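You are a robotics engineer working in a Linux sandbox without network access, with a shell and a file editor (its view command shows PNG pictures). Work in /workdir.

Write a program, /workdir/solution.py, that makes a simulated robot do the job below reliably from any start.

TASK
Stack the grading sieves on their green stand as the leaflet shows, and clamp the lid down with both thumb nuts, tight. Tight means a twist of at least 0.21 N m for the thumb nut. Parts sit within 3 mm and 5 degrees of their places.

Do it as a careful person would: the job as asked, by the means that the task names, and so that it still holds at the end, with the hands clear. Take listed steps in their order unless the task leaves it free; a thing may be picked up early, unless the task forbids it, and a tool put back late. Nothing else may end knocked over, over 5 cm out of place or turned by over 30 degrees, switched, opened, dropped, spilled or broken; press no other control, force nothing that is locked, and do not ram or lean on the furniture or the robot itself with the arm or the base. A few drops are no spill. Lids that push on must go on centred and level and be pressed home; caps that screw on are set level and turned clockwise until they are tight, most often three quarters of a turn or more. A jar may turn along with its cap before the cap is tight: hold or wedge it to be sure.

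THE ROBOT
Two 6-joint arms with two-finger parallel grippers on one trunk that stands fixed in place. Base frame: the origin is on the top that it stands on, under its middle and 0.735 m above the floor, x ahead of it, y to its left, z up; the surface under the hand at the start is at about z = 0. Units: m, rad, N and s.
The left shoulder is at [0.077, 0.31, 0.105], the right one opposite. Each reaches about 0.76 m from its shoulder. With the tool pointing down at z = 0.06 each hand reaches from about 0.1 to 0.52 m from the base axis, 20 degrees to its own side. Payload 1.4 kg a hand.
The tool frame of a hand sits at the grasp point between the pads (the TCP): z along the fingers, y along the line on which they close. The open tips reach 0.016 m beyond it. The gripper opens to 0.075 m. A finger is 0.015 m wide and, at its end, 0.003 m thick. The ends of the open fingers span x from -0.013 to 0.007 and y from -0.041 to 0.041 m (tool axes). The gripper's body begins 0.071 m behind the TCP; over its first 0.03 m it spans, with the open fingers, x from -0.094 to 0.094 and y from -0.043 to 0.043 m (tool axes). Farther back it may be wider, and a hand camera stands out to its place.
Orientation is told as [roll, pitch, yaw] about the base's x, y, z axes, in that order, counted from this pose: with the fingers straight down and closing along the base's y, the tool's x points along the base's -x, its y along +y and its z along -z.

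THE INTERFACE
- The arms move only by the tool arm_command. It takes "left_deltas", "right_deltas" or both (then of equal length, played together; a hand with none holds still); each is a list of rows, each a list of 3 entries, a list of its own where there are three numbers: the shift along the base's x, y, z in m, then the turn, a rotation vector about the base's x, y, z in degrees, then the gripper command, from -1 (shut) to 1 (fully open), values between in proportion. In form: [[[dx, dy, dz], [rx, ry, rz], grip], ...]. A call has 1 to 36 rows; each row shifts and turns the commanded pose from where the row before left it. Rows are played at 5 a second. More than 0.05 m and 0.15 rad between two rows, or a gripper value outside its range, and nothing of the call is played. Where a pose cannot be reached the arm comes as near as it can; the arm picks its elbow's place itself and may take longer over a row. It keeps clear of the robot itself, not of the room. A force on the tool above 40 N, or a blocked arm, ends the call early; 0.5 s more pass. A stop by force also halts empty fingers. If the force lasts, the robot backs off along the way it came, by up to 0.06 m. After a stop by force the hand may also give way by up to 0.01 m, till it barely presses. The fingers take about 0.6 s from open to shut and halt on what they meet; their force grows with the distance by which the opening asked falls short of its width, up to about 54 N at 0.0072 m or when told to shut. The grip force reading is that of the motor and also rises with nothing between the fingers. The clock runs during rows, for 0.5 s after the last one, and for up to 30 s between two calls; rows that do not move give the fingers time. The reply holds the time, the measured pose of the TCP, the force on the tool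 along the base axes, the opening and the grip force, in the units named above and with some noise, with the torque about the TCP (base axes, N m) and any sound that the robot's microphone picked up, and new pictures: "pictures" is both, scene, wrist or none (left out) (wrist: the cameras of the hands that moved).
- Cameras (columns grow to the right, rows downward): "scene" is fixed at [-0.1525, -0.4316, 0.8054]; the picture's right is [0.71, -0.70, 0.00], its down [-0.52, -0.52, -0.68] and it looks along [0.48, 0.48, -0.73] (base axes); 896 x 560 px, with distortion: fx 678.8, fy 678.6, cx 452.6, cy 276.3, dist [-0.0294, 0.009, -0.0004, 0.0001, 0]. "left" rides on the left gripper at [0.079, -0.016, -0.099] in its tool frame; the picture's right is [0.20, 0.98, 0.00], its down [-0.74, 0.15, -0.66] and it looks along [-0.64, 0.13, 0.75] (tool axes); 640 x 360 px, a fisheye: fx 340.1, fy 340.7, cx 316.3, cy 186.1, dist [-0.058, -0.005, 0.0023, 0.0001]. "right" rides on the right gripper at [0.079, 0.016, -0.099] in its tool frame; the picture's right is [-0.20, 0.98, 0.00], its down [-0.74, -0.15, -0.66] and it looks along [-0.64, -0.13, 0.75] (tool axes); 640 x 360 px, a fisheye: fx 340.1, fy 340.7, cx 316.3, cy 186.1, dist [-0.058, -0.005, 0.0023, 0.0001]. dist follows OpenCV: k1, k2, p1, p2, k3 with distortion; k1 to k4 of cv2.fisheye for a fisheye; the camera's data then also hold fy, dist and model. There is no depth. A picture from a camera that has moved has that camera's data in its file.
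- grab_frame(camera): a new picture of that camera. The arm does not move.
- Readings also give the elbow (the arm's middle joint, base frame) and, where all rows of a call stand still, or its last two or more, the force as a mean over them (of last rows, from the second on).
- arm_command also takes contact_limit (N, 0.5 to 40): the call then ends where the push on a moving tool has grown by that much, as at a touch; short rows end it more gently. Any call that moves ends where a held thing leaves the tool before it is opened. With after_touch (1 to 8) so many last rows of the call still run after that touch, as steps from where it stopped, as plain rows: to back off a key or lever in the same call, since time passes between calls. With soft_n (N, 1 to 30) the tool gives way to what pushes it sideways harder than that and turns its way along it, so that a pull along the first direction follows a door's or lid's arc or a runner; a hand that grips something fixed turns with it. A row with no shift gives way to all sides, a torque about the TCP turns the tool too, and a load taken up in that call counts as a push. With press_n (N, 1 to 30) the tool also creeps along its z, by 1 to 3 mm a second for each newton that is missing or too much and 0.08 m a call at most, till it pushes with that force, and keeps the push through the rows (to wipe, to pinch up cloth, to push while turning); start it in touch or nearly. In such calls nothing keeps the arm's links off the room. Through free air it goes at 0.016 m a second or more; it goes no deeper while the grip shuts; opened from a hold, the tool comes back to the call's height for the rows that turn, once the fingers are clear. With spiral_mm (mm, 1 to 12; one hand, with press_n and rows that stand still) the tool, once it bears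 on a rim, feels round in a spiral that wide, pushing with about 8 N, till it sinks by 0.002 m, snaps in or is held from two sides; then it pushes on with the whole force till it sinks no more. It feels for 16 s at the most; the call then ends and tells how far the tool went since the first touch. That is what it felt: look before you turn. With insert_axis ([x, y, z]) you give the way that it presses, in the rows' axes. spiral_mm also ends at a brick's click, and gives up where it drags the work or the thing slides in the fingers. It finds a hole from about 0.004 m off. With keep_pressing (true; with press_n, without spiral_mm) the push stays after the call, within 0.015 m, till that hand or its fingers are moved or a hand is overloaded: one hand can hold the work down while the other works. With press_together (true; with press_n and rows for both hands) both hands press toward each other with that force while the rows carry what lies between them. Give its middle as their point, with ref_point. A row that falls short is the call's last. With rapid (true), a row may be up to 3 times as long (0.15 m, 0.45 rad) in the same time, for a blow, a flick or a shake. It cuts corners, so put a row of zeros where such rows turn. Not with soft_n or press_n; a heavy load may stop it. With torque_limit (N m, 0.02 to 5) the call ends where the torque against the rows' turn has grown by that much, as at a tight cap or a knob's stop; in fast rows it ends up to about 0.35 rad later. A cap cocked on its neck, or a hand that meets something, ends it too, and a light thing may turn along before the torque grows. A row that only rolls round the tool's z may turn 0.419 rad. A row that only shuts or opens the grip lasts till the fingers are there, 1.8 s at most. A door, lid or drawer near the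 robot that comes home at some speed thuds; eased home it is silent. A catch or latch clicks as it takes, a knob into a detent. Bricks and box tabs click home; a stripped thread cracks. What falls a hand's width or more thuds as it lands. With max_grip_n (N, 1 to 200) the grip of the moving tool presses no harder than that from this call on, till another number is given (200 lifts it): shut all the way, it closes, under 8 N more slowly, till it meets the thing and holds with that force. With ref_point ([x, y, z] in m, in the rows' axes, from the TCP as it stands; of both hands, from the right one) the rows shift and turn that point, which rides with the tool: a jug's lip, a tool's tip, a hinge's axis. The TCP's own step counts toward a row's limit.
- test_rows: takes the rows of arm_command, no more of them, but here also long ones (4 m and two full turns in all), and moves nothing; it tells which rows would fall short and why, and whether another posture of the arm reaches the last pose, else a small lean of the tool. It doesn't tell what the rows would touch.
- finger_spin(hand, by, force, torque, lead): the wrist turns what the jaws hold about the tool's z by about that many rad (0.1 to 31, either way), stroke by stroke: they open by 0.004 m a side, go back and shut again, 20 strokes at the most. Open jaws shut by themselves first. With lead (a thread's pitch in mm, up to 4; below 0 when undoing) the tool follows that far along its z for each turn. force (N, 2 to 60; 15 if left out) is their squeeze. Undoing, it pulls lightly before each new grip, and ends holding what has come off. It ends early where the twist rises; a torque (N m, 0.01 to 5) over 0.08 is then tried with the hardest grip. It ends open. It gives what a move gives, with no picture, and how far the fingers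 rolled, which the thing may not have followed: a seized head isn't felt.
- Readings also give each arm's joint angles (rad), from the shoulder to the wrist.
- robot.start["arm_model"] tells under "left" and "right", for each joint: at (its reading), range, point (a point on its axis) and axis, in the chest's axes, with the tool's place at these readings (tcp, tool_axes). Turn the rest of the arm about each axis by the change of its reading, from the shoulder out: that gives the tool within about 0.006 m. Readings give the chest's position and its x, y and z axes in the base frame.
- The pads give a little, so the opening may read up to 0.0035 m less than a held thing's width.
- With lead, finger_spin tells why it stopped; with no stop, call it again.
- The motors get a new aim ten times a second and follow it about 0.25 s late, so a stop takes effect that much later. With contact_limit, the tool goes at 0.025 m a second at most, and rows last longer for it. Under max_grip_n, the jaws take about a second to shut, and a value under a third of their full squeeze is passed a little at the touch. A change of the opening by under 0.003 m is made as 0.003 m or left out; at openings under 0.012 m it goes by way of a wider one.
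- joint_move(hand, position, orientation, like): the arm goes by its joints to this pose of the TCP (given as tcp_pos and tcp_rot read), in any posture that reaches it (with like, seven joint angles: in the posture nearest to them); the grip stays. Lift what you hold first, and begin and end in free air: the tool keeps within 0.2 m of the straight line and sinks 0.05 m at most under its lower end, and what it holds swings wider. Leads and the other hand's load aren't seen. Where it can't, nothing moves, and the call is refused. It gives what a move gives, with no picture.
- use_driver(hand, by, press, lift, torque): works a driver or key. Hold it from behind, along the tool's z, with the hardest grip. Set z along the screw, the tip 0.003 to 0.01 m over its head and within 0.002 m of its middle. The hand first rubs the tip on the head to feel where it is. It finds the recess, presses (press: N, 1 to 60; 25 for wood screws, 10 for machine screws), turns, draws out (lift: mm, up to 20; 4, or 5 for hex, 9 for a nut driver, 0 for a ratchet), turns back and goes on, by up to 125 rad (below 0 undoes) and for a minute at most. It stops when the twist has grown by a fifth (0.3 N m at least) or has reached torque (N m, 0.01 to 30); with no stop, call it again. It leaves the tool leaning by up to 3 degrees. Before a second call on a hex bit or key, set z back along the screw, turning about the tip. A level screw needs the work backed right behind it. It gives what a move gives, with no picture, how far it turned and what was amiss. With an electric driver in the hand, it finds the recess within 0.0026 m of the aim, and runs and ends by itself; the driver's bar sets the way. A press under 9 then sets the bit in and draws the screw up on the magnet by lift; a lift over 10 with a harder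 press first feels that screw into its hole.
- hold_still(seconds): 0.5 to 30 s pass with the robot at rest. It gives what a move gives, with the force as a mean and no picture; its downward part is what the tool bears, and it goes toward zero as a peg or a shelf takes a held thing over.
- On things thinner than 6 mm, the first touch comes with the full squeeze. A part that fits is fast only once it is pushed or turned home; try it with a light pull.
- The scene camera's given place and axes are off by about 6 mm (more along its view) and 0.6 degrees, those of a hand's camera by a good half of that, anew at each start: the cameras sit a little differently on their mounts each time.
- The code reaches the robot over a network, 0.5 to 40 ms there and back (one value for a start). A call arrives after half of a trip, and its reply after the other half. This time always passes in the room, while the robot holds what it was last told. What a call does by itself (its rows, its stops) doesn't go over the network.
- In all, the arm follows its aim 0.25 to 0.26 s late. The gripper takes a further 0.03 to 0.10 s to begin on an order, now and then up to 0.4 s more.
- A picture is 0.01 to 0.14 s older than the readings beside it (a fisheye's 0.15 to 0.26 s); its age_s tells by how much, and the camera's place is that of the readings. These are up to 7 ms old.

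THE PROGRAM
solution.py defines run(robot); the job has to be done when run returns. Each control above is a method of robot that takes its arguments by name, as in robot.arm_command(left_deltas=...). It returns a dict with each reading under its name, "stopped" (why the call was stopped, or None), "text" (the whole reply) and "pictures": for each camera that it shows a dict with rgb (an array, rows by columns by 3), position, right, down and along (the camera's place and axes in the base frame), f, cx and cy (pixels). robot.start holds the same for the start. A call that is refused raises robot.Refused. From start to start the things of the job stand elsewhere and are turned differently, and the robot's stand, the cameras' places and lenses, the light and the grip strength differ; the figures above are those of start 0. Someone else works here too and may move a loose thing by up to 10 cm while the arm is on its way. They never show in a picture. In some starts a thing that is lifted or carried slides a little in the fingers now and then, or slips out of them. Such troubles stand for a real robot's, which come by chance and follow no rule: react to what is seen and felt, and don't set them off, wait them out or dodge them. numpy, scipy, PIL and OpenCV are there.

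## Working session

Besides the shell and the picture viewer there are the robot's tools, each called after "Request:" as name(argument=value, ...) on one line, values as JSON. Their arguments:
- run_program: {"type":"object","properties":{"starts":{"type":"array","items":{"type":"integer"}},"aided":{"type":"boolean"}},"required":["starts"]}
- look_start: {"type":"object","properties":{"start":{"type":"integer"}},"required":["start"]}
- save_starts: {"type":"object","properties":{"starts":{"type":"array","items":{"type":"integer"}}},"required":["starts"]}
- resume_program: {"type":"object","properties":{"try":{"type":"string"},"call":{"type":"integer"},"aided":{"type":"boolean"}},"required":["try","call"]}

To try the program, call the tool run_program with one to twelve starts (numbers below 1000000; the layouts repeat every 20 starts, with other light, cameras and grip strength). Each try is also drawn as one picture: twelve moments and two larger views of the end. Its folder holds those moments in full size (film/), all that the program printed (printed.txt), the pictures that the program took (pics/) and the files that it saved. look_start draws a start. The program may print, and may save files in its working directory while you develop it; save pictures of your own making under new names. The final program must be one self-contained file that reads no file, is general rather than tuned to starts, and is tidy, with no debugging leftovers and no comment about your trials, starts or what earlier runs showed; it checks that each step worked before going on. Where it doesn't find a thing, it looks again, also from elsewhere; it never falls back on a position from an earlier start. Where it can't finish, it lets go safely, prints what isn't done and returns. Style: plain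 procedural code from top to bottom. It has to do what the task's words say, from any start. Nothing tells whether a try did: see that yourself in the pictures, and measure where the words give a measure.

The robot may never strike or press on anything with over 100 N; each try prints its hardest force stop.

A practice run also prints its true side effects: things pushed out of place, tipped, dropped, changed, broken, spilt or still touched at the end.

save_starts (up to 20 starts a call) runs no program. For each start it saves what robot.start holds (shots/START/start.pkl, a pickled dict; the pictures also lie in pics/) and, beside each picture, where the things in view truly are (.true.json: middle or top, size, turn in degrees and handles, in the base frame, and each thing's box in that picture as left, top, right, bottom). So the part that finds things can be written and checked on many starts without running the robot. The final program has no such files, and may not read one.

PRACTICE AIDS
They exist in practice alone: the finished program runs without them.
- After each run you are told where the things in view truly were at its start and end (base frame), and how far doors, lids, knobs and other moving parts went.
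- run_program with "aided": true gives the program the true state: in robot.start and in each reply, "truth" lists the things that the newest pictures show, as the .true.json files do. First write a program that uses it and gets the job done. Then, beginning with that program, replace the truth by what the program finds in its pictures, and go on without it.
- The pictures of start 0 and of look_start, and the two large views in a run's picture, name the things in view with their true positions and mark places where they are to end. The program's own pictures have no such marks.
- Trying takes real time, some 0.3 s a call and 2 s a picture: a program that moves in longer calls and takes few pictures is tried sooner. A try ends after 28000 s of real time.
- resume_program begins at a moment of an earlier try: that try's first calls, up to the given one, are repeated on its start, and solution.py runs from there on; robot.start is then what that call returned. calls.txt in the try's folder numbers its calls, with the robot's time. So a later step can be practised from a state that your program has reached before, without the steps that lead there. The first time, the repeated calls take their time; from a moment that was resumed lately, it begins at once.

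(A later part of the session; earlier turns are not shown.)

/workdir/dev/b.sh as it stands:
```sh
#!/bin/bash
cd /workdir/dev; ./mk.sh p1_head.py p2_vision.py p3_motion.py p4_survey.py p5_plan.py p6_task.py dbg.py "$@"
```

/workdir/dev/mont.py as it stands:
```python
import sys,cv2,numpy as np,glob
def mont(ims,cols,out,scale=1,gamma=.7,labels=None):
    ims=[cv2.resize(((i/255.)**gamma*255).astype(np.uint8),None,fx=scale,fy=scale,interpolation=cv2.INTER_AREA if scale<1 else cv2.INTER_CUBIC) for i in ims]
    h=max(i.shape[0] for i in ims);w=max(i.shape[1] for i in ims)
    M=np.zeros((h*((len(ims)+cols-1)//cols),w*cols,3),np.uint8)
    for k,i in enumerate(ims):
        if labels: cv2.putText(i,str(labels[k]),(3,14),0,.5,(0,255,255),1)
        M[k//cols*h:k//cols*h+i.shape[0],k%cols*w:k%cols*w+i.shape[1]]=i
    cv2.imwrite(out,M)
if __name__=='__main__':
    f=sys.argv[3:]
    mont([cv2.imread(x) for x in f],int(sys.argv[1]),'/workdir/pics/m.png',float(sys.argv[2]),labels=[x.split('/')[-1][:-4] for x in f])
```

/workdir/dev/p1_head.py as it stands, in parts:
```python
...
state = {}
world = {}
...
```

Request:
run_program(starts=[405,406,407,408,409,410,411,412,413,414,415,417], aided=false)

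```text
start 405: the program ran to its end; ended at 744 s after 519 calls; force stops 0; side effects: none; picture: runs/029_start405/film.png
truly, at the start (base frame, m): catch pan middle [0.231, -0.024, 0.03], turned -90.0 degrees; fine sieve middle [0.387, 0.463, 0.03], turned -170.0 degrees; medium sieve middle [0.21, -0.208, 0.03], turned 111.0 degrees; coarse sieve middle [0.231, 0.316, 0.03], turned -90.0 degrees; clamp lid middle [0.391, -0.059, 0.03], turned -78.0 degrees; thumb nut middle [0.342, 0.347, 0.018], turned -168.0 degrees; thumb nut middle [0.435, 0.198, 0.018], turned 103.0 degrees; sieve stand middle [0.341, 0.146, 0.101], turned -90.0 degrees; sieve work board middle [0.301, 0.146, 0.005], turned -90.0 degrees; sieve leaflet middle [0.574, 0.03, 0.133], turned -91.0 degrees
truly, at the end (base frame, m): catch pan middle [0.342, 0.146, 0.048], turned -80.0 degrees; fine sieve middle [0.341, 0.146, 0.082], turned 118.0 degrees; medium sieve middle [0.342, 0.146, 0.116], turned 137.0 degrees; coarse sieve middle [0.341, 0.146, 0.15], turned -87.0 degrees; clamp lid middle [0.341, 0.145, 0.183], turned -90.0 degrees; thumb nut middle [0.341, 0.076, 0.189], turned 86.0 degrees; thumb nut middle [0.341, 0.216, 0.189], turned -146.0 degrees; sieve work board middle [0.301, 0.146, 0.005], turned -90.0 degrees; sieve stand middle [0.341, 0.146, 0.101], turned -90.0 degrees
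Trying again: the medium is not where it was.
The grader is stacked and both nuts are tight.

start 406: the program ran to its end; ended at 755 s after 517 calls; force stops 0; side effects: none; picture: runs/029_start406/film.png
truly, at the start (base frame, m): catch pan middle [0.287, -0.092, 0.03], turned 74.0 degrees; fine sieve middle [0.341, 0.42, 0.03], turned 40.0 degrees; medium sieve middle [0.287, -0.261, 0.03], turned 64.0 degrees; coarse sieve middle [0.324, 0.253, 0.03], turned -89.0 degrees; clamp lid middle [0.441, -0.109, 0.03], turned -78.0 degrees; thumb nut middle [0.453, 0.373, 0.018], turned 72.0 degrees; thumb nut middle [0.556, 0.266, 0.009], turned 62.0 degrees; sieve leaflet middle [0.625, -0.032, 0.133], turned -91.0 degrees; sieve work board middle [0.351, 0.096, 0.005], turned -90.0 degrees; sieve stand middle [0.391, 0.096, 0.101], turned -90.0 degrees
truly, at the end (base frame, m): catch pan middle [0.39, 0.096, 0.048], turned 92.0 degrees; fine sieve middle [0.39, 0.096, 0.082], turned -36.0 degrees; medium sieve middle [0.391, 0.096, 0.116], turned 177.0 degrees; coarse sieve middle [0.391, 0.096, 0.15], turned -71.0 degrees; clamp lid middle [0.391, 0.097, 0.183], turned -90.0 degrees; thumb nut middle [0.391, 0.026, 0.189], turned -64.0 degrees; thumb nut middle [0.391, 0.166, 0.189], turned 40.0 degrees
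The grader is stacked and both nuts are tight.

start 407: the program ran to its end; ended at 967 s after 653 calls; force stops 0; side effects: none; picture: runs/029_start407/film.png
truly, at the start (base frame, m): catch pan middle [0.305, -0.083, 0.03], turned 88.0 degrees; fine sieve middle [0.382, 0.432, 0.03], turned 178.0 degrees; medium sieve middle [0.262, -0.253, 0.03], turned 156.0 degrees; coarse sieve middle [0.317, 0.292, 0.03], turned -65.0 degrees; clamp lid middle [0.441, -0.109, 0.03], turned -78.0 degrees; thumb nut middle [0.294, 0.121, 0.018], turned -29.0 degrees; thumb nut middle [0.509, 0.239, 0.013], turned 118.0 degrees; sieve stand middle [0.391, 0.096, 0.101], turned -90.0 degrees; sieve work board middle [0.351, 0.096, 0.005], turned -90.0 degrees; sieve leaflet middle [0.621, -0.008, 0.133], turned -89.0 degrees
truly, at the end (base frame, m): catch pan middle [0.392, 0.096, 0.048], turned 160.0 degrees; fine sieve middle [0.393, 0.096, 0.082], turned 116.0 degrees; medium sieve middle [0.392, 0.096, 0.116], turned -122.0 degrees; coarse sieve middle [0.391, 0.096, 0.15], turned -118.0 degrees; clamp lid middle [0.391, 0.096, 0.183], turned -90.0 degrees; thumb nut middle [0.391, 0.026, 0.189], turned -81.0 degrees; thumb nut middle [0.391, 0.166, 0.189], turned -87.0 degrees
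Trying again: the left arm did not get there (stopped in row 6 (left hand): the held thing left the tool; the commanded pose is now the measured one).
Trying again: the left arm did not get there (stopped in row 5 (left hand): the held thing left the tool; the commanded pose is now the measured one).
Trying again: no hand can take the second nut as it lies.
Trying again: no hand can take the second nut as it lies.
Trying again: no hand can take the second nut as it lies.
Trying again: no hand can take the second nut as it lies.
Trying again: no hand can take the second nut as it lies.
Trying again: no hand can take the second nut as it lies.
Trying again: no hand can take the second nut as it lies.
The grader is stacked and both nuts are tight.

start 408: the program ran to its end; ended at 699 s after 476 calls; force stops 0; side effects: none; picture: runs/029_start408/film.png
truly, at the start (base frame, m): catch pan middle [0.236, -0.057, 0.03], turned -76.0 degrees; fine sieve middle [0.338, 0.513, 0.03], turned -154.0 degrees; medium sieve middle [0.298, -0.253, 0.03], turned 52.0 degrees; coarse sieve middle [0.231, 0.316, 0.03], turned -90.0 degrees; clamp lid middle [0.391, -0.059, 0.03], turned -78.0 degrees; thumb nut middle [0.429, 0.375, 0.018], turned -8.0 degrees; thumb nut middle [0.495, 0.291, 0.009], turned -93.0 degrees; sieve work board middle [0.301, 0.146, 0.005], turned -90.0 degrees; sieve stand middle [0.341, 0.146, 0.101], turned -90.0 degrees; sieve leaflet middle [0.569, 0.046, 0.133], turned -89.0 degrees
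truly, at the end (base frame, m): catch pan middle [0.342, 0.145, 0.048], turned -50.0 degrees; fine sieve middle [0.342, 0.146, 0.082], turned 135.0 degrees; medium sieve middle [0.342, 0.146, 0.116], turned 99.0 degrees; coarse sieve middle [0.342, 0.146, 0.15], turned -153.0 degrees; clamp lid middle [0.341, 0.146, 0.183], turned -90.0 degrees; thumb nut middle [0.341, 0.076, 0.189], turned -116.0 degrees; thumb nut middle [0.341, 0.216, 0.189], turned -16.0 degrees; sieve work board middle [0.301, 0.146, 0.005], turned -90.0 degrees; sieve stand middle [0.341, 0.146, 0.101], turned -90.0 degrees
The grader is stacked and both nuts are tight.

start 409: the program ran to its end; ended at 2706 s after 2646 calls; force stops 0; side effects: none; picture: runs/029_start409/film.png
truly, at the start (base frame, m): catch pan middle [0.245, -0.137, 0.03], turned 170.0 degrees; fine sieve middle [0.256, 0.41, 0.03], turned -31.0 degrees; medium sieve middle [0.269, -0.329, 0.03], turned 86.0 degrees; coarse sieve middle [0.274, 0.208, 0.03], turned 2.0 degrees; clamp lid middle [0.391, -0.159, 0.03], turned -78.0 degrees; thumb nut middle [0.412, 0.297, 0.018], turned 96.0 degrees; thumb nut middle [0.459, 0.231, 0.013], turned -23.0 degrees; sieve stand middle [0.341, 0.046, 0.101], turned -90.0 degrees; sieve leaflet middle [0.566, -0.074, 0.133], turned -90.0 degrees; sieve work board middle [0.301, 0.046, 0.005], turned -90.0 degrees
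truly, at the end (base frame, m): catch pan middle [0.342, 0.045, 0.048], turned -154.0 degrees; fine sieve middle [0.342, 0.044, 0.082], turned 137.0 degrees; medium sieve middle [0.342, 0.045, 0.116], turned -153.0 degrees; coarse sieve middle [0.342, 0.045, 0.15], turned 20.0 degrees; clamp lid middle [0.341, 0.045, 0.183], turned -90.0 degrees; thumb nut middle [0.301, 0.228, 0.018], turned 102.0 degrees; thumb nut middle [0.46, 0.231, 0.013], turned -21.0 degrees
Trying again: the first nut does not go into its place.
Trying again: the first nut does not go into its place.
Trying again: the first nut does not go into its place.
Trying again: the first nut does not go into its place.
Trying again: the first nut does not go into its place.
Trying again: the first nut does not go into its place.
Trying again: the first nut does not go into its place.
Trying again: the first nut does not go into its place.
Trying again: the first nut does not go into its place.
Trying again: the first nut does not go into its place.
Trying again: the first nut does not go into its place.
Trying again: the first nut does not go into its place.
Stopped because the first nut does not go into its place. Not done: clamp the lid with both nuts.

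start 410: the program ran to its end; ended at 724 s after 491 calls; force stops 0; side effects: none; picture: runs/029_start410/film.png
truly, at the start (base frame, m): catch pan middle [0.281, -0.074, 0.03], turned -90.0 degrees; fine sieve middle [0.413, 0.415, 0.03], turned -88.0 degrees; medium sieve middle [0.286, -0.203, 0.03], turned -74.0 degrees; coarse sieve middle [0.281, 0.266, 0.03], turned -90.0 degrees; clamp lid middle [0.441, -0.109, 0.03], turned -78.0 degrees; thumb nut middle [0.405, 0.308, 0.018], turned 83.0 degrees; thumb nut middle [0.41, 0.217, 0.018], turned -13.0 degrees; sieve stand middle [0.391, 0.096, 0.101], turned -90.0 degrees; sieve work board middle [0.351, 0.096, 0.005], turned -90.0 degrees; sieve leaflet middle [0.617, -0.04, 0.133], turned -90.0 degrees
truly, at the end (base frame, m): catch pan middle [0.392, 0.096, 0.048], turned -20.0 degrees; fine sieve middle [0.391, 0.096, 0.082], turned -151.0 degrees; medium sieve middle [0.392, 0.096, 0.116], turned -46.0 degrees; coarse sieve middle [0.391, 0.097, 0.15], turned -152.0 degrees; clamp lid middle [0.391, 0.097, 0.183], turned -91.0 degrees; thumb nut middle [0.391, 0.026, 0.189], turned -29.0 degrees; thumb nut middle [0.391, 0.166, 0.189], turned 82.0 degrees
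The grader is stacked and both nuts are tight.

start 411: the program ran to its end; ended at 678 s after 455 calls; force stops 0; side effects: none; picture: runs/029_start411/film.png
truly, at the start (base frame, m): catch pan middle [0.244, -0.027, 0.03], turned 85.0 degrees; fine sieve middle [0.443, 0.373, 0.03], turned -96.0 degrees; medium sieve middle [0.263, -0.223, 0.03], turned -174.0 degrees; coarse sieve middle [0.231, 0.316, 0.03], turned -90.0 degrees; clamp lid middle [0.391, -0.059, 0.03], turned -78.0 degrees; thumb nut middle [0.313, 0.306, 0.018], turned -169.0 degrees; thumb nut middle [0.386, 0.28, 0.018], turned -5.0 degrees; sieve stand middle [0.341, 0.146, 0.101], turned -90.0 degrees; sieve work board middle [0.301, 0.146, 0.005], turned -90.0 degrees; sieve leaflet middle [0.573, 0.044, 0.133], turned -90.0 degrees
truly, at the end (base frame, m): catch pan middle [0.342, 0.146, 0.048], turned 115.0 degrees; fine sieve middle [0.342, 0.145, 0.082], turned -149.0 degrees; medium sieve middle [0.342, 0.146, 0.116], turned -115.0 degrees; coarse sieve middle [0.342, 0.146, 0.15], turned -161.0 degrees; clamp lid middle [0.341, 0.145, 0.183], turned -89.0 degrees; thumb nut middle [0.341, 0.076, 0.189], turned 104.0 degrees; thumb nut middle [0.341, 0.216, 0.189], turned 44.0 degrees; sieve work board middle [0.301, 0.146, 0.005], turned -90.0 degrees; sieve stand middle [0.341, 0.146, 0.101], turned -90.0 degrees
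The grader is stacked and both nuts are tight.

start 412: the program ran to its end; ended at 711 s after 488 calls; force stops 0; side effects: none; picture: runs/029_start412/film.png
truly, at the start (base frame, m): catch pan middle [0.231, 0.026, 0.03], turned -90.0 degrees; fine sieve middle [0.404, 0.519, 0.03], turned 138.0 degrees; medium sieve middle [0.269, -0.202, 0.03], turned -63.0 degrees; coarse sieve middle [0.229, 0.466, 0.03], turned 75.0 degrees; clamp lid middle [0.391, -0.009, 0.03], turned -78.0 degrees; thumb nut middle [0.358, 0.394, 0.018], turned 2.0 degrees; thumb nut middle [0.461, 0.355, 0.01], turned 28.0 degrees; sieve work board middle [0.301, 0.196, 0.005], turned -90.0 degrees; sieve stand middle [0.341, 0.196, 0.101], turned -90.0 degrees; sieve leaflet middle [0.573, 0.075, 0.133], turned -91.0 degrees
truly, at the end (base frame, m): catch pan middle [0.341, 0.196, 0.048], turned -102.0 degrees; fine sieve middle [0.341, 0.195, 0.082], turned 17.0 degrees; medium sieve middle [0.342, 0.195, 0.116], turned -35.0 degrees; coarse sieve middle [0.342, 0.196, 0.15], turned -18.0 degrees; clamp lid middle [0.341, 0.196, 0.183], turned -90.0 degrees; thumb nut middle [0.341, 0.126, 0.189], turned -97.0 degrees; thumb nut middle [0.341, 0.266, 0.189], turned 33.0 degrees; sieve work board middle [0.301, 0.196, 0.005], turned -90.0 degrees; sieve stand middle [0.341, 0.196, 0.101], turned -90.0 degrees
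The grader is stacked and both nuts are tight.

start 413: the program ran to its end; ended at 870 s after 648 calls; force stops 0; side effects: none; picture: runs/029_start413/film.png
truly, at the start (base frame, m): catch pan middle [0.281, 0.026, 0.03], turned -90.0 degrees; fine sieve middle [0.41, 0.505, 0.03], turned 101.0 degrees; medium sieve middle [0.289, -0.17, 0.03], turned -122.0 degrees; coarse sieve middle [0.347, 0.354, 0.03], turned -88.0 degrees; clamp lid middle [0.441, -0.009, 0.03], turned -78.0 degrees; thumb nut middle [0.294, 0.124, 0.018], turned -121.0 degrees; thumb nut middle [0.518, 0.359, 0.015], turned -91.0 degrees; sieve work board middle [0.351, 0.196, 0.005], turned -90.0 degrees; sieve stand middle [0.391, 0.196, 0.101], turned -90.0 degrees; sieve leaflet middle [0.62, -0.002, 0.133], turned -89.0 degrees
truly, at the end (base frame, m): catch pan middle [0.392, 0.196, 0.048], turned -80.0 degrees; fine sieve middle [0.391, 0.197, 0.082], turned 19.0 degrees; medium sieve middle [0.392, 0.196, 0.116], turned -83.0 degrees; coarse sieve middle [0.391, 0.197, 0.15], turned -82.0 degrees; clamp lid middle [0.391, 0.197, 0.183], turned -90.0 degrees; thumb nut middle [0.39, 0.126, 0.189], turned 134.0 degrees; thumb nut middle [0.391, 0.266, 0.189], turned 84.0 degrees; sieve work board middle [0.351, 0.196, 0.005], turned -90.0 degrees; sieve stand middle [0.391, 0.196, 0.101], turned -90.0 degrees
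The grader is stacked and both nuts are tight.

start 414: the program ran to its end; ended at 755 s after 515 calls; force stops 0; side effects: none; picture: runs/029_start414/film.png
truly, at the start (base frame, m): catch pan middle [0.281, -0.074, 0.03], turned -90.0 degrees; fine sieve middle [0.366, 0.436, 0.03], turned -30.0 degrees; medium sieve middle [0.266, -0.246, 0.03], turned -107.0 degrees; coarse sieve middle [0.281, 0.266, 0.03], turned -90.0 degrees; clamp lid middle [0.441, -0.109, 0.03], turned -78.0 degrees; thumb nut middle [0.366, 0.333, 0.018], turned 51.0 degrees; thumb nut middle [0.497, 0.266, 0.018], turned 80.0 degrees; sieve stand middle [0.391, 0.096, 0.101], turned -90.0 degrees; sieve work board middle [0.351, 0.096, 0.005], turned -90.0 degrees; sieve leaflet middle [0.616, -0.024, 0.133], turned -90.0 degrees
truly, at the end (base frame, m): catch pan middle [0.392, 0.096, 0.048], turned -70.0 degrees; fine sieve middle [0.393, 0.095, 0.082], turned -100.0 degrees; medium sieve middle [0.392, 0.095, 0.116], turned -26.0 degrees; coarse sieve middle [0.392, 0.095, 0.15], turned 159.0 degrees; clamp lid middle [0.391, 0.096, 0.183], turned -91.0 degrees; thumb nut middle [0.391, 0.166, 0.189], turned 13.0 degrees; thumb nut middle [0.391, 0.026, 0.189], turned 48.0 degrees
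Trying again: the coarse is not where it was.
The grader is stacked and both nuts are tight.

start 415: the program ran to its end; ended at 724 s after 483 calls; force stops 0; side effects: none; picture: runs/029_start415/film.png
truly, at the start (base frame, m): catch pan middle [0.231, -0.024, 0.03], turned -90.0 degrees; fine sieve middle [0.396, 0.502, 0.03], turned 169.0 degrees; medium sieve middle [0.236, -0.2, 0.03], turned 171.0 degrees; coarse sieve middle [0.233, 0.332, 0.03], turned 120.0 degrees; clamp lid middle [0.391, -0.059, 0.03], turned -78.0 degrees; thumb nut middle [0.247, 0.438, 0.018], turned 172.0 degrees; thumb nut middle [0.376, 0.301, 0.018], turned -90.0 degrees; sieve leaflet middle [0.574, 0.021, 0.133], turned -91.0 degrees; sieve work board middle [0.301, 0.146, 0.005], turned -90.0 degrees; sieve stand middle [0.341, 0.146, 0.101], turned -90.0 degrees
truly, at the end (base frame, m): catch pan middle [0.342, 0.147, 0.048], turned -67.0 degrees; fine sieve middle [0.342, 0.147, 0.082], turned 95.0 degrees; medium sieve middle [0.342, 0.147, 0.116], turned -131.0 degrees; coarse sieve middle [0.342, 0.146, 0.15], turned 37.0 degrees; clamp lid middle [0.342, 0.146, 0.183], turned -90.0 degrees; thumb nut middle [0.341, 0.216, 0.189], turned 132.0 degrees; thumb nut middle [0.341, 0.076, 0.189], turned -146.0 degrees; sieve work board middle [0.301, 0.146, 0.005], turned -90.0 degrees; sieve stand middle [0.341, 0.146, 0.101], turned -90.0 degrees
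Trying again: the lid is not where it was.
The grader is stacked and both nuts are tight.

start 417: the program ran to its end; ended at 711 s after 474 calls; force stops 0; side effects: none; picture: runs/029_start417/film.png
truly, at the start (base frame, m): catch pan middle [0.231, -0.124, 0.03], turned -90.0 degrees; fine sieve middle [0.358, 0.394, 0.03], turned -84.0 degrees; medium sieve middle [0.296, -0.264, 0.03], turned -90.0 degrees; coarse sieve middle [0.264, 0.227, 0.03], turned -122.0 degrees; clamp lid middle [0.391, -0.159, 0.03], turned -78.0 degrees; thumb nut middle [0.461, 0.245, 0.01], turned 48.0 degrees; thumb nut middle [0.441, 0.152, 0.018], turned 93.0 degrees; sieve stand middle [0.341, 0.046, 0.101], turned -90.0 degrees; sieve leaflet middle [0.572, -0.084, 0.133], turned -91.0 degrees; sieve work board middle [0.301, 0.046, 0.005], turned -90.0 degrees
truly, at the end (base frame, m): catch pan middle [0.342, 0.046, 0.048], turned -52.0 degrees; fine sieve middle [0.343, 0.045, 0.082], turned -146.0 degrees; medium sieve middle [0.343, 0.045, 0.116], turned 22.0 degrees; coarse sieve middle [0.342, 0.045, 0.15], turned -103.0 degrees; clamp lid middle [0.341, 0.045, 0.183], turned -90.0 degrees; thumb nut middle [0.341, 0.116, 0.189], turned 24.0 degrees; thumb nut middle [0.341, -0.024, 0.189], turned 40.0 degrees
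The grader is stacked and both nuts are tight.
```

View /workdir/runs/029_start409/film.png

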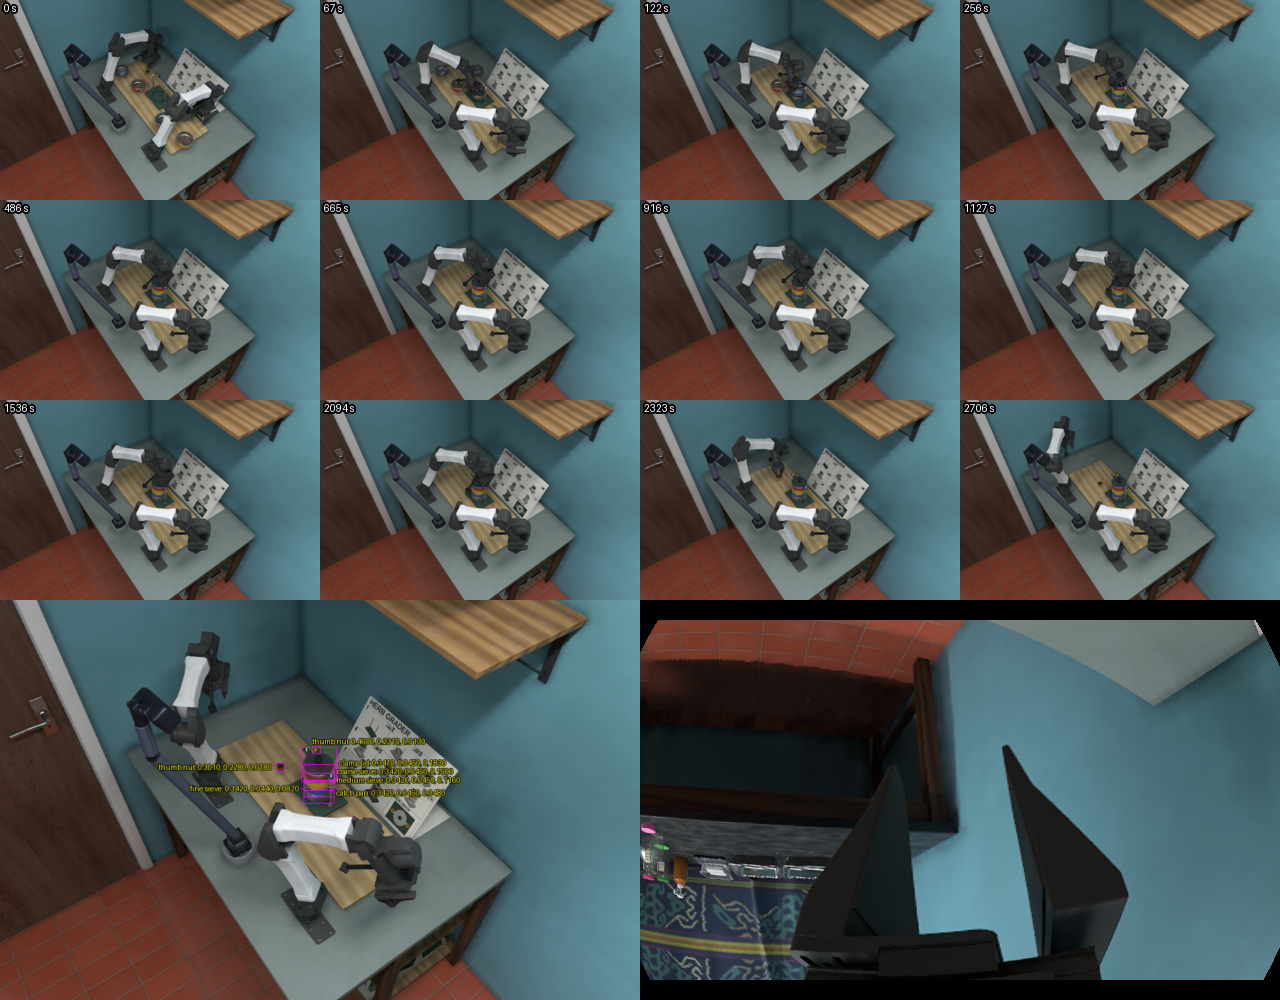

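```bash
cd /workdir && ls runs/029_start409/pics | grep png | sed -n '40,75p' | tr '\n' ' '; ls runs/029_start409/pics | grep -c png; df -h /workdir | tail -1; du -sh runs
```

```text
1150_left.png 1154_left.png 1163_left.png 1168_left.png 116_left.png 1179_left.png 1183_left.png 1200_left.png 1205_left.png 1215_left.png 1219_left.png 121_left.png 1233_left.png 1236_left.png 1242_left.png 1250_left.png 1253_left.png 1258_left.png 126_right.png 1273_left.png 1277_left.png 1286_left.png 1291_left.png 1300_left.png 1305_left.png 1315_left.png 131_right.png 1320_left.png 1330_left.png 1335_left.png 1347_left.png 1351_left.png 1362_left.png 1367_left.png 1377_left.png 137_right.png 357
/dev/vda        252G  5.9G   76G   8% /
4.2G	runs
```

```bash
cd /workdir && ls runs/029_start409/pics | grep png | sort -n | sed -n '44,80p' | tr '\n' ' '; F=$(ls runs/029_start409/pics | grep png | sort -n | sed -n '52,57p' | sed 's|^|runs/029_start409/pics/|'); python3 dev/mont.py 2 1.0 $F; cd dev; cat > x409.py <<'E'
_kt = keep_trying
_rec = recover
def recover():
    if state['mishaps'] > 1 and 'lid' in world['stack']: raise RuntimeError('enough')
    _rec()
E
./b.sh x409.py
```

```text
273_right.png 279_right.png 283_left.png 286_left.png 291_left.png 297_left.png 300_left.png 306_left.png 321_left.png 327_left.png 336_left.png 342_left.png 362_left.png 367_left.png 378_left.png 383_left.png 393_left.png 397_left.png 409_left.png 413_left.png 426_left.png 432_left.png 450_left.png 455_left.png 468_left.png 472_left.png 490_left.png 493_left.png 497_left.png 505_left.png 508_left.png 513_left.png 528_left.png 532_left.png 544_left.png 549_left.png 560_left.png 
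```

View /workdir/pics/m.png

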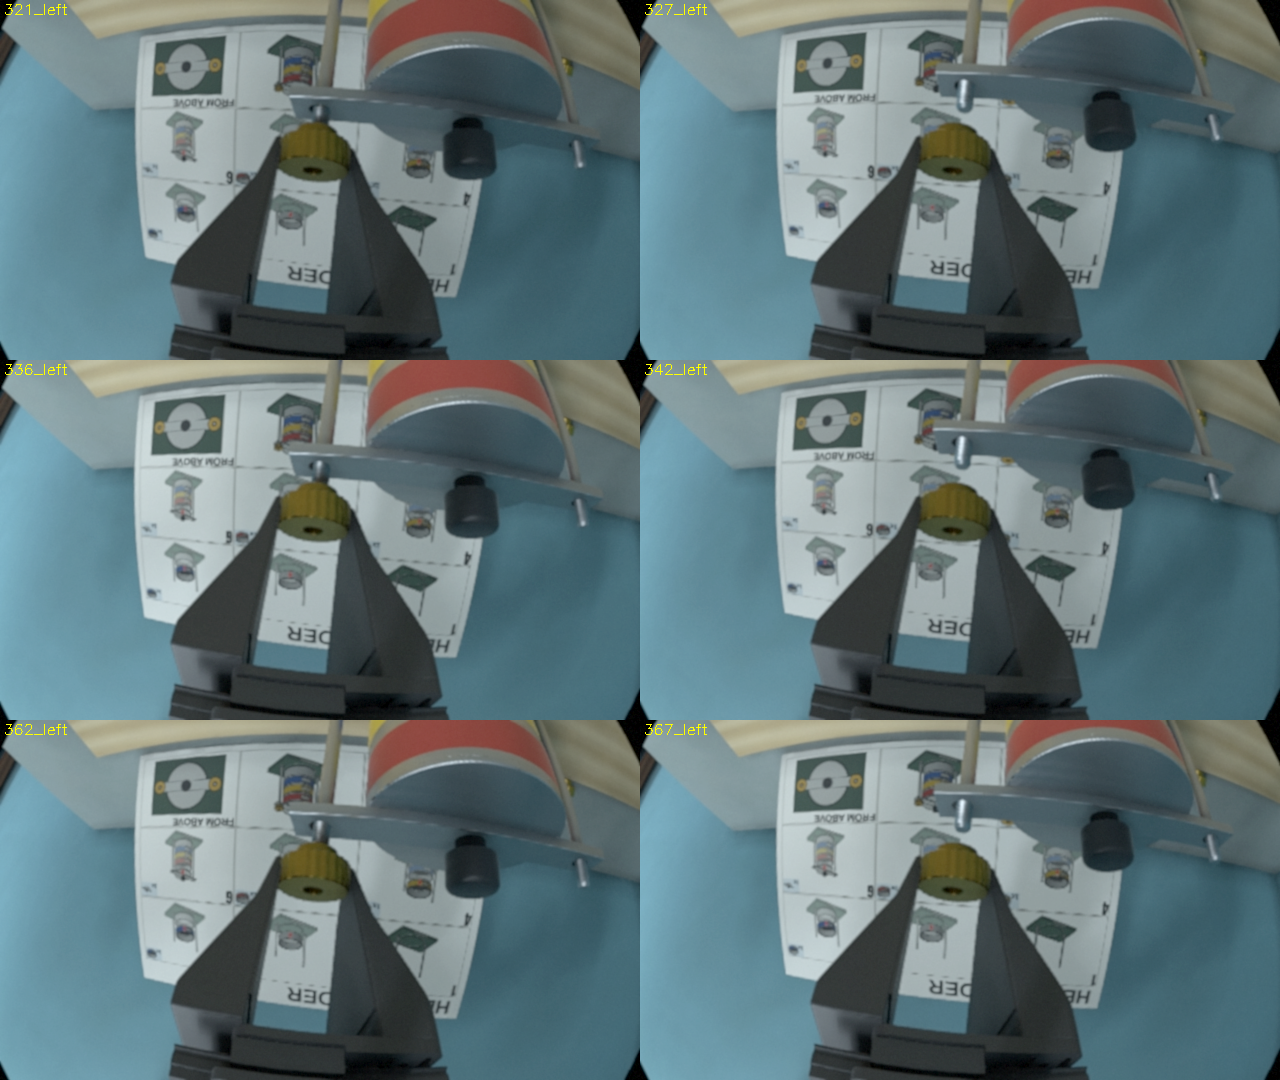

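Request:
run_program(starts=[409], aided=true)

```text
start 409: the program ran to its end; ended at 785 s after 521 calls; force stops 0; side effects: none; picture: runs/030_start409/film.png
truly, at the start (base frame, m): catch pan middle [0.245, -0.137, 0.03], turned 170.0 degrees; fine sieve middle [0.256, 0.41, 0.03], turned -31.0 degrees; medium sieve middle [0.269, -0.329, 0.03], turned 86.0 degrees; coarse sieve middle [0.274, 0.208, 0.03], turned 2.0 degrees; clamp lid middle [0.391, -0.159, 0.03], turned -78.0 degrees; thumb nut middle [0.412, 0.297, 0.018], turned 96.0 degrees; thumb nut middle [0.459, 0.231, 0.013], turned -23.0 degrees; sieve stand middle [0.341, 0.046, 0.101], turned -90.0 degrees; sieve leaflet middle [0.566, -0.074, 0.133], turned -90.0 degrees; sieve work board middle [0.301, 0.046, 0.005], turned -90.0 degrees
truly, at the end (base frame, m): catch pan middle [0.342, 0.046, 0.048], turned -151.0 degrees; fine sieve middle [0.342, 0.046, 0.082], turned 137.0 degrees; medium sieve middle [0.342, 0.046, 0.116], turned -152.0 degrees; coarse sieve middle [0.341, 0.046, 0.15], turned 20.0 degrees; clamp lid middle [0.341, 0.045, 0.184], turned -89.0 degrees; thumb nut middle [0.341, -0.024, 0.189], turned -37.0 degrees; thumb nut middle [0.341, 0.116, 0.19], turned 59.0 degrees
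c435 The grader is stacked and both nuts are tight.
c435 ! calls 435 looks 85 real 987 s
```

```bash
cd /workdir/dev && grep -n -A40 ">> start_nut" ../runs/030_start409/trace.txt | grep -v "   nut \|^--\|>> find\|>> look_at\|>> study" | cut -c1-250 | head -40; grep "tighten\|run " ../runs/030_start409/trace.txt | cut -c1-200 | tail -22; grep "| lid" ../runs/030_start409/trace.txt | sed 's/ok d.*|/|/' | tail -4
```

```text
110:>> start_nut c191 t304.0 first nut
114-   look41 c194 l ok d [1.6 0.1 2.6] [-0.1 -0.2 -0. ] sd [0.8 1.  0.5] board:60/0.97 plate:18/0.83
116-   plan first nut {rating: 0.90, hand: left, grip: [-3.2 -1.2 21.8]<yaw 20 tilt 146>, axes: <yaw -14 tilt 146>, rod: -1, last: -99.18}
117->> pick c194 t315.9 first nut
118-   look42 c196 l ok d [ 0.4 -0.2  0.6] [-0.  -0.1  0.1] sd [0.9 1.2 0.6] board:46/0.96 first nut:90/1.00 | first nut [398.6 308.1   8.6] tilt 3.6
119-   look43 c199 l ok d [ 0.3 -0.4  0.2] [-0.  -0.1 -0. ] sd [0.9 1.1 0.4] board:44/0.95 first nut:92/0.88 | first nut [399.3 308.2   8.6] tilt 3.3
120-   look44 c204 l ok d [ 0.1 -0.1 -0.2] [ 0.  -0.  -0.1] sd [0.8 1.1 0.6] board:50/0.96 first nut:63/0.95 | first nut [397.9 308.8  63.4] tilt 3.0
121-   look45 c206 l ok d [-0.   0.7 -2.8] [0.3 0.1 0.2] sd [0.2 0.1 0.2] board:59/0.93 rods:32/0.81 tips:26/0.38 medium:6/0.17 coarse:15/0.93 lid:210/0.88 first nut:65/0.97 | first nut [331.4 -10.2 211. ] tilt 0.4
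122->> insert c206 t336.9 left
123-   look46 c210 l ok d [ 0.2  0.2 -0.2] [ 0.1 -0.   0. ] sd [0.2 0.1 0.2] board:60/0.93 rods:40/0.85 tips:26/0.54 medium:8/0.50 coarse:31/0.94 lid:211/0.91 first nut:66/0.91 | first nut [330.2 -11.1 203. ] tilt 0.1
124-   offset [0. 0.] 0.00
125-     lower c219 p [322.4 -11.  214.7] lag [1.1 0.4 7.6] [-0.6 -0.6  0.1] F [0.7, -0.3, 4.2] T [0.04, 0.03, -0.05] open 0.0282 52.3
126-        h/miss/sag 15.4/1.2/4.0 11.8/0.8/4.5 9.9/0.5/3.5 7.7/0.4/4.1 5.3/0.4/3.6 5.2/0.7/0.8 5.0/0.3/-2.0 4.7/0.6/-4.7 4.7/0.6/-7.6
127-   look47 c220 l ok d [-0.1  0.4  0.1] [-0.1 -0.1  0. ] sd [0.2 0.1 0.1] board:59/0.92 rods:49/0.80 tips:26/0.50 fine:1/0.00 medium:14/0.50 coarse:42/0.90 lid:210/0.88 first nut:66/0.91 | first nut [328.6 -11.8 191.8] tilt 1.5
128-   look48 c223 l ok d [-1.1 -1.2 -0.2] [ 0.  -0.  -0.1] sd [0.2 0.1 0.2] board:60/0.93 rods:41/0.83 tips:26/0.38 medium:8/0.75 coarse:32/0.94 lid:212/0.92 first nut:67/0.90 | first nut [328.7 -12.5 204.6] tilt 0.3
129-   offset [2.2 0. ] 2.50
130-     lower c232 p [326.1 -10.8 208.9] lag [2.4 0.2 3.6] [-0.2 -0.7  0.1] F [0.8, -0.7, 0.8] T [0.2, 0.05, -0.01] open 0.0282 52.7
131-        h/miss/sag 11.5/1.8/4.1 8.2/0.5/4.4 8.2/0.4/4.4 5.1/0.4/4.6 4.2/1.0/2.6 0.6/1.1/3.3 -1.1/1.6/2.0 -1.2/1.8/-0.8 -1.3/1.8/-3.6
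132-   look49 c233 l ok d [ 0.2 -0.2  0.1] [0.  0.1 0. ] sd [0.2 0.1 0.1] board:60/0.92 rods:48/0.81 tips:23/0.52 fine:1/1.00 medium:15/0.40 coarse:44/0.91 lid:207/0.88 first nut:65/0.88 | first nut [332.  -12.2 186.1] tilt 1.1
133-   look50 c236 l ok d [ 1.9 -2.4  0.3] [ 0.2  0.2 -0.3] sd [0.1 0.3 0.2] board:67/0.97 tips:6/0.67 lid:100/0.86 first nut:92/0.59 | first nut [329.3 -11.7 187.2] tilt 0.0
134->> run_down c236 t370.2 -1
135-   look51 c239 l ok d [-0.1  1.1  0. ] [-0.1 -0.2  0.1] sd [0.2 0.1 0.2] board:37/0.89 plate:6/0.83 rods:19/1.00 tips:23/0.43 fine:15/0.07 medium:44/0.36 coarse:51/0.90 lid:206/0.84 first nut:89/0.82 | first nut [329.7 -11.1 186.9] tilt 0.0
136-   look52 c241 l ok d [-0.5 -0.4 -0.3] [ 0.  -0.  -0.2] sd [0.2 0.1 0.1] board:56/0.89 rods:40/0.85 tips:23/0.30 medium:2/0.00 coarse:25/0.92 lid:207/0.87 first nut:89/0.92 | first nut [330.4 -11.6 186.5] tilt 0.0
137-   look53 c243 l ok d [0.2 1.  0.3] [ 0.1 -0.   0. ] sd [0.2 0.2 0.2] board:57/0.96 rods:2/1.00 tips:6/0.83 lid:123/0.91 first nut:90/0.89 | first nut [329.4 -12.3 186.9] tilt 0.0
138-   look54 c245 l ok d [ 0.3  0.1 -0. ] [ 0.  0. -0.] sd [0.1 0.3 0.2] board:65/0.98 tips:6/1.00 lid:100/0.88 first nut:93/0.65 | first nut [329.3 -11.7 187.2] tilt 0.0
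139-   sweep [[-1.9, -1.9, 1.8], [-1.2, -1.3, 3.6], [-1.0, -1.5, 1.5], [-0.4, -1.9, 0.8]] [0.0, 0.01, -0.02, 0.02]
140-   look55 c252 l ok d [-0.1 -0.3  0. ] [-0.1 -0.   0. ] sd [0.2 0.1 0.2] board:37/0.89 plate:6/0.83 rods:19/1.00 tips:21/0.57 fine:15/0.07 medium:44/0.39 coarse:51/0.88 lid:206/0.84 first nut:93/0.88 | first nut [329.5 -11.1 185.4] tilt 0.0
141-   run first nut 4 185.45 lag [1.2 1.6 4.1]
142-   look56 c258 l ok d [ 0.1 -0.2  0.1] [0. 0. 0.] sd [0.2 0.1 0.1] board:36/0.89 plate:6/0.83 rods:19/1.00 tips:19/0.47 pan:1/0.00 fine:15/0.07 medium:45/0.38 coarse:51/0.88 lid:199/0.85 first nut:89/0.87 | first nut [329.4 -11.1 184. ] tilt 0.0
143-   run first nut 4 183.98 lag [3.  1.  2.6]
144-   look57 c263 l ok d [ 0.1  0.4 -0.2] [ 0.1 -0.  -0. ] sd [0.2 0.1 0.1] board:37/0.89 plate:6/0.83 rods:19/1.00 tips:19/0.53 fine:15/0.00 medium:45/0.38 coarse:51/0.90 lid:194/0.86 first nut:91/0.86 | first nut [329.4 -11.2 182.3] tilt 0.0
145-   run first nut 4 182.31 lag [2.  3.  4.4]
146-   look58 c265 l ok d [ 0.3 -0.  -0.1] [-0.  -0.  -0.1] sd [0.2 0.1 0.1] board:38/0.92 plate:6/1.00 rods:19/1.00 tips:17/0.35 pan:1/0.00 fine:17/0.06 medium:46/0.43 coarse:51/0.88 lid:196/0.81 first nut:90/0.87 | first nut [329.5 -11.1 181.8] til
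147-   run first nut 1 181.84 lag [1.8 2.6 2.9]
148:>> start_nut c265 t452.4 second nut
152-   look59 c267 l ok d [-0.1 -0.9  0.4] [-0.2 -0.1 -0.2] sd [0.4 0.9 0.3] board:58/0.97 plate:24/0.88 seat:4/1.00 pan:12/0.58 fine:4/0.50
154-   plan second nut {rating: -0.43, hand: left, grip: [-4.2  0.7 21.4]<yaw -10 tilt 140>, axes: <yaw 12 tilt 140>, rod: 1, last: -87.56}
155-   relay second nut {rating: 0.95, hand: left, grip: [-6.8  0.  19.4]<yaw -0 tilt 120>, pose: [289.1 243.4  12.4]<yaw -105 tilt 25>}
156->> pick c267 t460.5 second nut
157-   look60 c269 l ok d [ 1.  -0.1  0.6] [ 0.1 -0.1 -0.1] sd [0.7 1.4 1. ] board:50/0.96 second nut:81/0.77 | second nut [438.3 242.3   6.8] tilt 54.8
   run first nut 4 185.45 lag [1.2 1.6 4.1]
   run first nut 4 183.98 lag [3.  1.  2.6]
   run first nut 4 182.31 lag [2.  3.  4.4]
   run first nut 1 181.84 lag [1.8 2.6 2.9]
   run second nut 4 185.15 lag [1.8 2.4 1.4]
   run second nut 4 183.61 lag [1.6 2.2 2.3]
   run second nut 4 182.03 lag [1.4 2.3 1.7]
   run second nut 4 180.41 lag [1.9 1.7 2.7]
   run first nut 4 180.81 lag [ 1.7  4.3 -3.2]
   run first nut 2 179.81 lag [ 1.8  3.5 -1.6]
>> tighten c379 t694.7 -1
   tighten first nut [ 0.    0.    0.04  0.03  0.02  0.05 -0.    0.03  0.04  0.03 -0.  ] 0.03
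   tighten first nut [0.   0.   0.06 0.05 0.05 0.01 0.16 0.24 0.08 0.02 0.32 0.26 0.47] 0.03
   tighten first nut [0.   0.   0.18 0.5  0.47] 0.03
>> tighten c412 t744.4 1
   tighten second nut [0.   0.   0.27 0.36 0.48] 0.03
>> tighten c422 t761.0 -1
   tighten first nut [0.   0.   0.12 0.28 0.33 0.56 0.36] 0.03
   look37 c167 r | lid [326.1  56.9 190.1] tilt 2.3
   look38 c171 r | lid [329.7  57.6 194.8] tilt 0.1
   look39 c187 r | lid [329.2  59.2 163.8] tilt 0.6
   look40 c191 r | lid [328.5  58.4 160.2] tilt 0.6
```

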